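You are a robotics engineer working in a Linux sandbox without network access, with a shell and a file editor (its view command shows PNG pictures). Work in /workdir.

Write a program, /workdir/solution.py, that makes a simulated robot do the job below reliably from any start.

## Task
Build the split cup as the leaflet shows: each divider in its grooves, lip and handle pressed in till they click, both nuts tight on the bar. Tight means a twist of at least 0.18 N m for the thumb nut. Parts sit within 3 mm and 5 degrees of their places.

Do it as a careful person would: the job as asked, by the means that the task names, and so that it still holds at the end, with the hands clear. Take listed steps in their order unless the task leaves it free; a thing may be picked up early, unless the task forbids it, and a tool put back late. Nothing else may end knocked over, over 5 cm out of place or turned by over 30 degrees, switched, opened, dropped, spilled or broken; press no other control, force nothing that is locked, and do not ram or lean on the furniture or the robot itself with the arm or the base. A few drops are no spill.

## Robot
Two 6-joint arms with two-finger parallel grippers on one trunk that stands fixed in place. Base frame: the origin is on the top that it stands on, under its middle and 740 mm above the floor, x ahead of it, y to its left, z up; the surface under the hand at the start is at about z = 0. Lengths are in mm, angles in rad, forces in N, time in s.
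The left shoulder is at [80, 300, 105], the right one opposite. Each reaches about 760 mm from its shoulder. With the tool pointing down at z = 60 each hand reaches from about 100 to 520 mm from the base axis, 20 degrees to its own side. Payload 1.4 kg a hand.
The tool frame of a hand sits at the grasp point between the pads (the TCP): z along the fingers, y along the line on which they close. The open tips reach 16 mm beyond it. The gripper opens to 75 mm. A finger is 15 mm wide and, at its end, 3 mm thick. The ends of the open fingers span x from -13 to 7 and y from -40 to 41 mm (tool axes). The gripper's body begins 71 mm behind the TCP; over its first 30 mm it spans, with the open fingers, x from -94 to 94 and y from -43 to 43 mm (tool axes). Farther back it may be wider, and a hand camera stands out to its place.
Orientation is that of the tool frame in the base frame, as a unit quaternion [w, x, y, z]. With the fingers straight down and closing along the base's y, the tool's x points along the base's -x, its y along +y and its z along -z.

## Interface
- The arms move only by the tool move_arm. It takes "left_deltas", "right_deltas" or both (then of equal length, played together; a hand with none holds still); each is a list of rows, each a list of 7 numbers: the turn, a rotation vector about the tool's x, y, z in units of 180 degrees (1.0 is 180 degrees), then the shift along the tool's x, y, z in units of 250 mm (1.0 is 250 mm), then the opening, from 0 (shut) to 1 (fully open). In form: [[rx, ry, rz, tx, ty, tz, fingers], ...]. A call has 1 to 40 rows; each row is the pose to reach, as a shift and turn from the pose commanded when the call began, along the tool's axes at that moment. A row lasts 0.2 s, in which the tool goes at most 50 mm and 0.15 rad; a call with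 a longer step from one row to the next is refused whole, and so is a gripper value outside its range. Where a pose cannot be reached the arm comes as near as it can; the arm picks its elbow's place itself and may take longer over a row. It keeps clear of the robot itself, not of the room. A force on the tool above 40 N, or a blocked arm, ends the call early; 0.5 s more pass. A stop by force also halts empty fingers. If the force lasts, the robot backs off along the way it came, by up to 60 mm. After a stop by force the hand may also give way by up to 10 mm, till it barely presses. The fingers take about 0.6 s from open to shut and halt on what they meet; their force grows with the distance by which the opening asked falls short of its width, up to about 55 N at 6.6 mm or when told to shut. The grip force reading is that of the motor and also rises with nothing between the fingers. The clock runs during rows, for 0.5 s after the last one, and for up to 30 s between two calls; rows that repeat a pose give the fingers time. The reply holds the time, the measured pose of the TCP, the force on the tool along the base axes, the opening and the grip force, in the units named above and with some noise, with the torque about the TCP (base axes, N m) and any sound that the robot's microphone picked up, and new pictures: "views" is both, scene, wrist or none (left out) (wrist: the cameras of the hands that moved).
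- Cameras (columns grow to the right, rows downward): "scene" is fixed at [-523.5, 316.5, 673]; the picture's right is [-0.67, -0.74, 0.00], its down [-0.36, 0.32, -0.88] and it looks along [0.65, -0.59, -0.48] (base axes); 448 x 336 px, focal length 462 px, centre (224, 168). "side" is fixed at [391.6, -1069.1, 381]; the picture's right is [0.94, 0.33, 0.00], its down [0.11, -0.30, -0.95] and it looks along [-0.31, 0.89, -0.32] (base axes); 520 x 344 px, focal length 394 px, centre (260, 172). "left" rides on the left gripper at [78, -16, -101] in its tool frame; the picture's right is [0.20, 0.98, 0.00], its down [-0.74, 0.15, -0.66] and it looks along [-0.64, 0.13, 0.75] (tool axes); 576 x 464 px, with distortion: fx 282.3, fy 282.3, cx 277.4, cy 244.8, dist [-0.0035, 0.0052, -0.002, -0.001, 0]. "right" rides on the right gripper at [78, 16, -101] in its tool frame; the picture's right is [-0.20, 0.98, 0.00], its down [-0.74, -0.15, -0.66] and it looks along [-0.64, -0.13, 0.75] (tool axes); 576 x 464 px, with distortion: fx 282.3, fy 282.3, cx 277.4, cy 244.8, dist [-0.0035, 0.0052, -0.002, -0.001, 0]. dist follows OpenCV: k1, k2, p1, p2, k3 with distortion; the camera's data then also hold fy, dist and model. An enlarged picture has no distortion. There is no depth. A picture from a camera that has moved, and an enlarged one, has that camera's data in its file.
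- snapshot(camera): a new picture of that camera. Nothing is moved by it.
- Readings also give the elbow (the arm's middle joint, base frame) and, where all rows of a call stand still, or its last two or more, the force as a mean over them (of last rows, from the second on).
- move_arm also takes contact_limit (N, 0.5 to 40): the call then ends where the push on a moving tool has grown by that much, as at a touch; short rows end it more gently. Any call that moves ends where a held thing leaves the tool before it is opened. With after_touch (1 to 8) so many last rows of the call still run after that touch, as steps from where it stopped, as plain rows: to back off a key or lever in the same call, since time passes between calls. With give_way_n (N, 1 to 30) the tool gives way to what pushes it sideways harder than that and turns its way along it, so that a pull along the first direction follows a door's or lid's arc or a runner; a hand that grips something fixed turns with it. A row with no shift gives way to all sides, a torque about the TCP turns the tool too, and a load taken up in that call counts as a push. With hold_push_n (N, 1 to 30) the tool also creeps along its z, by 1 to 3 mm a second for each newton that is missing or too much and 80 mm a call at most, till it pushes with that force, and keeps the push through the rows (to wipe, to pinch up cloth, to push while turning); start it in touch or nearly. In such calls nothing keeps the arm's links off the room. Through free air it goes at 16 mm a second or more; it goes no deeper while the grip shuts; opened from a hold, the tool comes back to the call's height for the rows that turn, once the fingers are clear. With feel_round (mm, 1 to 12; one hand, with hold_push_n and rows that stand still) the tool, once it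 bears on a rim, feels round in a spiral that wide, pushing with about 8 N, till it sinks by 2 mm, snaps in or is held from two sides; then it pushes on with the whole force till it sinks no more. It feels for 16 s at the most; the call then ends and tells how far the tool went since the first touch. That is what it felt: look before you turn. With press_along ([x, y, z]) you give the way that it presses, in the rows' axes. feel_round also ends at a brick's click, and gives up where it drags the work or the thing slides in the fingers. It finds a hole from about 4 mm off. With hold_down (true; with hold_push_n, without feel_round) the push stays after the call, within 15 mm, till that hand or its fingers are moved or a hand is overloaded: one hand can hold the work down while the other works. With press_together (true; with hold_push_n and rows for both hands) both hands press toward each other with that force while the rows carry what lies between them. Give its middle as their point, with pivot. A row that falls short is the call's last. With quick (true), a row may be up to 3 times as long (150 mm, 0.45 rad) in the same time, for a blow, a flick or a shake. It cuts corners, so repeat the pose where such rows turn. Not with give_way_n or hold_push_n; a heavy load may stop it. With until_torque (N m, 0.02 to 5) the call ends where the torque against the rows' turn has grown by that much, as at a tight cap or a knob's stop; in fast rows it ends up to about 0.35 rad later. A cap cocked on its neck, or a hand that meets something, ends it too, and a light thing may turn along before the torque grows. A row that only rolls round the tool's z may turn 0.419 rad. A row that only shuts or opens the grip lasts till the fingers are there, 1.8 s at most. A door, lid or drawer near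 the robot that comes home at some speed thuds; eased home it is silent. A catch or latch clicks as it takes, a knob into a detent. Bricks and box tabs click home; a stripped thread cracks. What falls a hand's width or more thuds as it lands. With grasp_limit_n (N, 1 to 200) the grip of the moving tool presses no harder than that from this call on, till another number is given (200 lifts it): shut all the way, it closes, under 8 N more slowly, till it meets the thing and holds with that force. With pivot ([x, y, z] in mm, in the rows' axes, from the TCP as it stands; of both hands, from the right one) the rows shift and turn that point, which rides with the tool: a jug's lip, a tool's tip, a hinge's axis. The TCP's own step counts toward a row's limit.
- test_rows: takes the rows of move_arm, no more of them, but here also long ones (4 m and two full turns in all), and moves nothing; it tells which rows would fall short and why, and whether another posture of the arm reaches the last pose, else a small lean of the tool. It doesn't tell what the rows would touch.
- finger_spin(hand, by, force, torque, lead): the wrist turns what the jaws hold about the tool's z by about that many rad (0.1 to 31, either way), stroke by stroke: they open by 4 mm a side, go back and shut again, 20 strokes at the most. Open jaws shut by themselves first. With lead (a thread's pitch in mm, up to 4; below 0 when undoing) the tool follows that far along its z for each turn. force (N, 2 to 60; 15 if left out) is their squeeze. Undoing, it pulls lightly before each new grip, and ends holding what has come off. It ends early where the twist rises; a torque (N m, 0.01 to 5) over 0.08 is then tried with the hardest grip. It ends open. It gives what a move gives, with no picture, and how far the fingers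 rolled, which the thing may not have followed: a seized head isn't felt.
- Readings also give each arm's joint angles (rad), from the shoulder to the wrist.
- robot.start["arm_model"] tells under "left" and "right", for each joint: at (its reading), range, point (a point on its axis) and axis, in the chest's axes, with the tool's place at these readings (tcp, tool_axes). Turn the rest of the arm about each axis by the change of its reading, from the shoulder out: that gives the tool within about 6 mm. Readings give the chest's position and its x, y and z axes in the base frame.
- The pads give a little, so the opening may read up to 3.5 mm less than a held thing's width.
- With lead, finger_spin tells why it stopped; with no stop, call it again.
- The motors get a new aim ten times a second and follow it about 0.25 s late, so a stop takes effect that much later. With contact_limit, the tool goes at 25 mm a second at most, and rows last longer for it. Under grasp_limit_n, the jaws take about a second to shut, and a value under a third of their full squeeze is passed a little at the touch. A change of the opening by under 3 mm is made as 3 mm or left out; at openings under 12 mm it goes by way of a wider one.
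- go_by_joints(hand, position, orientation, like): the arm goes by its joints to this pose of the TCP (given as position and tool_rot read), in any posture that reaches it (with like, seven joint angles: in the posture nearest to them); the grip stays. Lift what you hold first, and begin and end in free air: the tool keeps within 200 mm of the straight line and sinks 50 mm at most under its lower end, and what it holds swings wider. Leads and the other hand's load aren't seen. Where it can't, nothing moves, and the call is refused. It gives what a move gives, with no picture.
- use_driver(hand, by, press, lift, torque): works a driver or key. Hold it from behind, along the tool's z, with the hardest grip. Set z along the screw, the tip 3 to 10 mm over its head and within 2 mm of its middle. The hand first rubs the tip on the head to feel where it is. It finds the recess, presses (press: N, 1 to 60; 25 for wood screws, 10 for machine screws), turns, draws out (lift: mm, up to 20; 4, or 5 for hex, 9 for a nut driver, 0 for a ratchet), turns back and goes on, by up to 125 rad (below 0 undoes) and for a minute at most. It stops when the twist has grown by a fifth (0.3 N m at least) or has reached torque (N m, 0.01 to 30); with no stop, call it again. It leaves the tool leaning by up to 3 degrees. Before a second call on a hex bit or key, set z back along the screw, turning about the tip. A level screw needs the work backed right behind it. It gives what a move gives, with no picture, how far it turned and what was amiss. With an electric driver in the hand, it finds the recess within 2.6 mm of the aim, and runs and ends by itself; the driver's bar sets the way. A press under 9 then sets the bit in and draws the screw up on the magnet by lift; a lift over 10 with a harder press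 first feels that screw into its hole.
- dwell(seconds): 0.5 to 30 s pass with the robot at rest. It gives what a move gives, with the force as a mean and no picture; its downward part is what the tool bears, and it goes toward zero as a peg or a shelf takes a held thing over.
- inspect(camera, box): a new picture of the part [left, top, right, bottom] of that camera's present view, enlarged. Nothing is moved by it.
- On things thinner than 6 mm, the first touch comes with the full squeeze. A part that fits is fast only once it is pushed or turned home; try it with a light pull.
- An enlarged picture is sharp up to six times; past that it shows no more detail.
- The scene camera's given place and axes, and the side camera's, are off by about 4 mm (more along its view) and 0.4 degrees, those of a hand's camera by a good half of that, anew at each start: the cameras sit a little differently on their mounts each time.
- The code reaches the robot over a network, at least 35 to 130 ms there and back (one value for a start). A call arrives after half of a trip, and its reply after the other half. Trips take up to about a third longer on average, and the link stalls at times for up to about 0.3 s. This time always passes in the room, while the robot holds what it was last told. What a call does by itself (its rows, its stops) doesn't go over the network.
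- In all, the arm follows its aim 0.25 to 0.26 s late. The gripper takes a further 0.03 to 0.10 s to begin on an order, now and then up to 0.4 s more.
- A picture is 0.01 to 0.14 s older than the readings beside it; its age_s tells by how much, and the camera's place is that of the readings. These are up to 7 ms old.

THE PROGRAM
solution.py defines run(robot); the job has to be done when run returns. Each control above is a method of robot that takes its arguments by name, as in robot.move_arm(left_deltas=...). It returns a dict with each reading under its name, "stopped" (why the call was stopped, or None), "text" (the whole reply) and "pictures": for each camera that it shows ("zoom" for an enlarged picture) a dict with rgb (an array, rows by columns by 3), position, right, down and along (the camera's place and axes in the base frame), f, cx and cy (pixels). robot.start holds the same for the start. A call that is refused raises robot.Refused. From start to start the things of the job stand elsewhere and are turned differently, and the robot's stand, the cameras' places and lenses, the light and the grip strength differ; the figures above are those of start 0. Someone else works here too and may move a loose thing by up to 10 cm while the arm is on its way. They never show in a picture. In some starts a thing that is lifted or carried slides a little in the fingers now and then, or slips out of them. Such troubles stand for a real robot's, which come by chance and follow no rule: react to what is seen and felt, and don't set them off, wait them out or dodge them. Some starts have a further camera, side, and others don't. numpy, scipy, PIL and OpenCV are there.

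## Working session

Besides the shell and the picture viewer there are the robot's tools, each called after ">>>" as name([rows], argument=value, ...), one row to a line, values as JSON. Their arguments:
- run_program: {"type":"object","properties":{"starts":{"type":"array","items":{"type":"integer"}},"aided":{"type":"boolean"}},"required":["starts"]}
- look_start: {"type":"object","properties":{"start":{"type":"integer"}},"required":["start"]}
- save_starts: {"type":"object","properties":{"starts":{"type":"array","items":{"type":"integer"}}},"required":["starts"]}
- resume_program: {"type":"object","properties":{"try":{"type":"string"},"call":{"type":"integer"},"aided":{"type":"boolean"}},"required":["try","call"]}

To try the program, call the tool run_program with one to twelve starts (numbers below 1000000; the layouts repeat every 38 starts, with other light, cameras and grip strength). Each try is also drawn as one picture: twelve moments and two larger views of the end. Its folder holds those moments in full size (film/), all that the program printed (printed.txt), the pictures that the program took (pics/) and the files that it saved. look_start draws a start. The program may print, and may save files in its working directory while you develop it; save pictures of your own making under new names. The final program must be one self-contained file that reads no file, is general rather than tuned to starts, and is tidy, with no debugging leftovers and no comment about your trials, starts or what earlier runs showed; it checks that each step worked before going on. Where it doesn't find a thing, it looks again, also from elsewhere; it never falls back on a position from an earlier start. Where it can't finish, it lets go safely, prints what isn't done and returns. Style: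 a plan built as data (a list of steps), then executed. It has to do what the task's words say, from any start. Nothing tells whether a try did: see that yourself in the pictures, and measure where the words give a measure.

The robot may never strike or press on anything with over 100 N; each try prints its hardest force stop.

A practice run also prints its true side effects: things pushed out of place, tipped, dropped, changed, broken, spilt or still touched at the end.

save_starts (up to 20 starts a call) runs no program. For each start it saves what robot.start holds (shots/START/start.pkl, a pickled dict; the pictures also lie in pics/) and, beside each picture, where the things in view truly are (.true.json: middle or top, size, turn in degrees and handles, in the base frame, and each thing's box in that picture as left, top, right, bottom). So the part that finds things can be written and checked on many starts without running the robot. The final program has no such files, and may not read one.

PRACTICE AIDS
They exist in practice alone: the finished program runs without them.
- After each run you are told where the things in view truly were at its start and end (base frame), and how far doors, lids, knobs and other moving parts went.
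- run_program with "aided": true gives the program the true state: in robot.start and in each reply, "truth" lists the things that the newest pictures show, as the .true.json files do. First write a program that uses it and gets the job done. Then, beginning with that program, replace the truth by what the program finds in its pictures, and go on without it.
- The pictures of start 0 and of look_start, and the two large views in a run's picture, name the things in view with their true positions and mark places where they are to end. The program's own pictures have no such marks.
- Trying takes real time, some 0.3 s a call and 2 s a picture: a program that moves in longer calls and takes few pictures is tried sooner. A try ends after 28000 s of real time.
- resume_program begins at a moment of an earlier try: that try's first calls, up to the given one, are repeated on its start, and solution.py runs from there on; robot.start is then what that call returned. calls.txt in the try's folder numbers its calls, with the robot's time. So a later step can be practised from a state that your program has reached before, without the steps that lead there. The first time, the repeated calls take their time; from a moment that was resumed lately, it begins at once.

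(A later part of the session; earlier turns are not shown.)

```bash
cd /workdir && sed -n 612,642p runs/039_start425/calls.txt; python - <<'E'
import glob,re
from PIL import Image, ImageDraw
calls=[l.split() for l in open('runs/039_start425/calls.txt')]
shots=[int(c[0]) for c in calls if c[-1] in('snapshot','inspect')]
fs=sorted(glob.glob('runs/039_start425/pics/*.png')+glob.glob('runs/039_start425/pics/*.jpg'))
print(len(shots),len(fs),fs[:6],fs[-3:], shots.index(632))
E
```

```text
612 741.5 s move_arm
613 741.6 s inspect
614 743.3 s move_arm
615 744.2 s move_arm
616 745.0 s move_arm
617 745.7 s move_arm
618 746.9 s move_arm
619 748.0 s move_arm
620 749.4 s move_arm
621 749.5 s inspect
622 750.6 s move_arm
623 751.4 s move_arm
624 753.4 s move_arm
625 754.5 s move_arm
626 756.9 s move_arm
627 757.7 s go_by_joints
628 758.5 s move_arm
629 762.9 s move_arm
630 763.6 s move_arm
631 764.8 s move_arm
632 764.9 s snapshot
633 766.2 s move_arm
634 767.2 s move_arm
635 768.0 s move_arm
636 769.1 s move_arm
637 769.2 s snapshot
638 769.5 s inspect
639 769.6 s inspect
640 774.8 s move_arm
641 779.0 s move_arm
642 780.3 s move_arm
198 202 ['runs/039_start425/pics/000_left.png', 'runs/039_start425/pics/000_right.png', 'runs/039_start425/pics/000_scene.png', 'runs/039_start425/pics/000_side.png', 'runs/039_start425/pics/006_zoom.png', 'runs/039_start425/pics/009_right.png'] ['runs/039_start425/pics/981_zoom.png', 'runs/039_start425/pics/993_zoom.png', 'runs/039_start425/pics/994_zoom.png'] 120
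```

```bash
cd /workdir && python - <<'E'
import glob,os
from PIL import Image, ImageDraw
fs=sorted((f for f in glob.glob('runs/039_start425/pics/*.png') if 612<=int(os.path.basename(f).split('_')[0])<=640))
last=sorted(glob.glob('runs/039_start425/pics/*.png'),key=lambda f:int(os.path.basename(f).split('_')[0]))[-2:]
fs=fs[:4]+last
m=Image.new('RGB',(3*432,2*348))
for i,f in enumerate(fs):
    im=Image.open(f).convert('RGB').resize((432,348)); ImageDraw.Draw(im).text((4,4),os.path.basename(f),fill='yellow'); m.paste(im,(i%3*432,i//3*348))
m.save('pics/slip425.png')
E
```

```text
(no output)
```

View /workdir/pics/slip425.png

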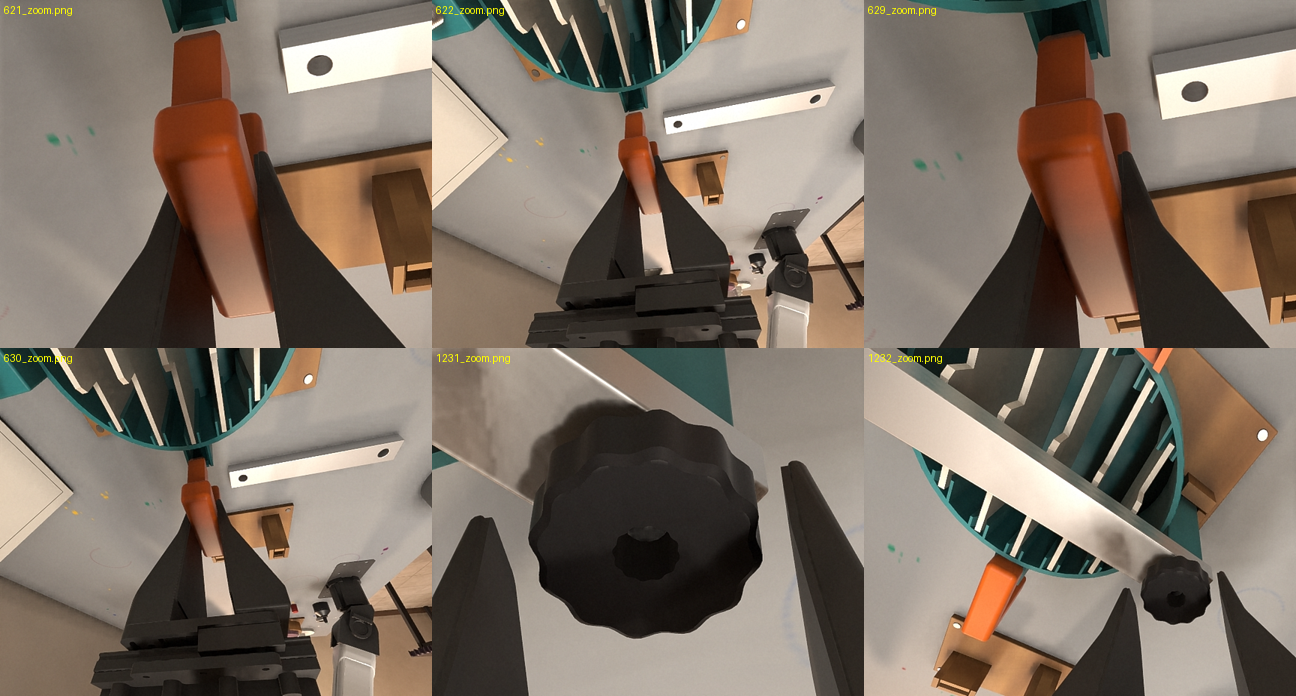

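```bash
cd /workdir && python - <<'E'
import glob,os
from PIL import Image, ImageDraw
fs=sorted(glob.glob('runs/039_start425/pics/*.png'),key=lambda f:int(os.path.basename(f).split('_')[0]))[4:][119:122]
m=Image.new('RGB',(3*432,348))
for i,f in enumerate(fs):
    im=Image.open(f).convert('RGB').resize((432,348)); ImageDraw.Draw(im).text((4,4),os.path.basename(f),fill='yellow'); m.paste(im,(i*432,0))
m.save('pics/slip425b.png')
E
cmp solution.py runs/039_start425/solution.py && echo same
```

```text
same
```

View /workdir/pics/slip425b.png

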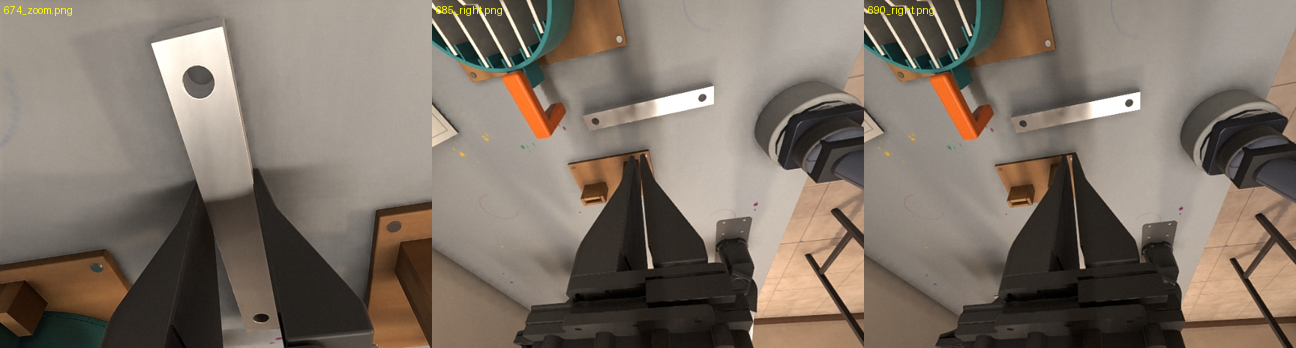

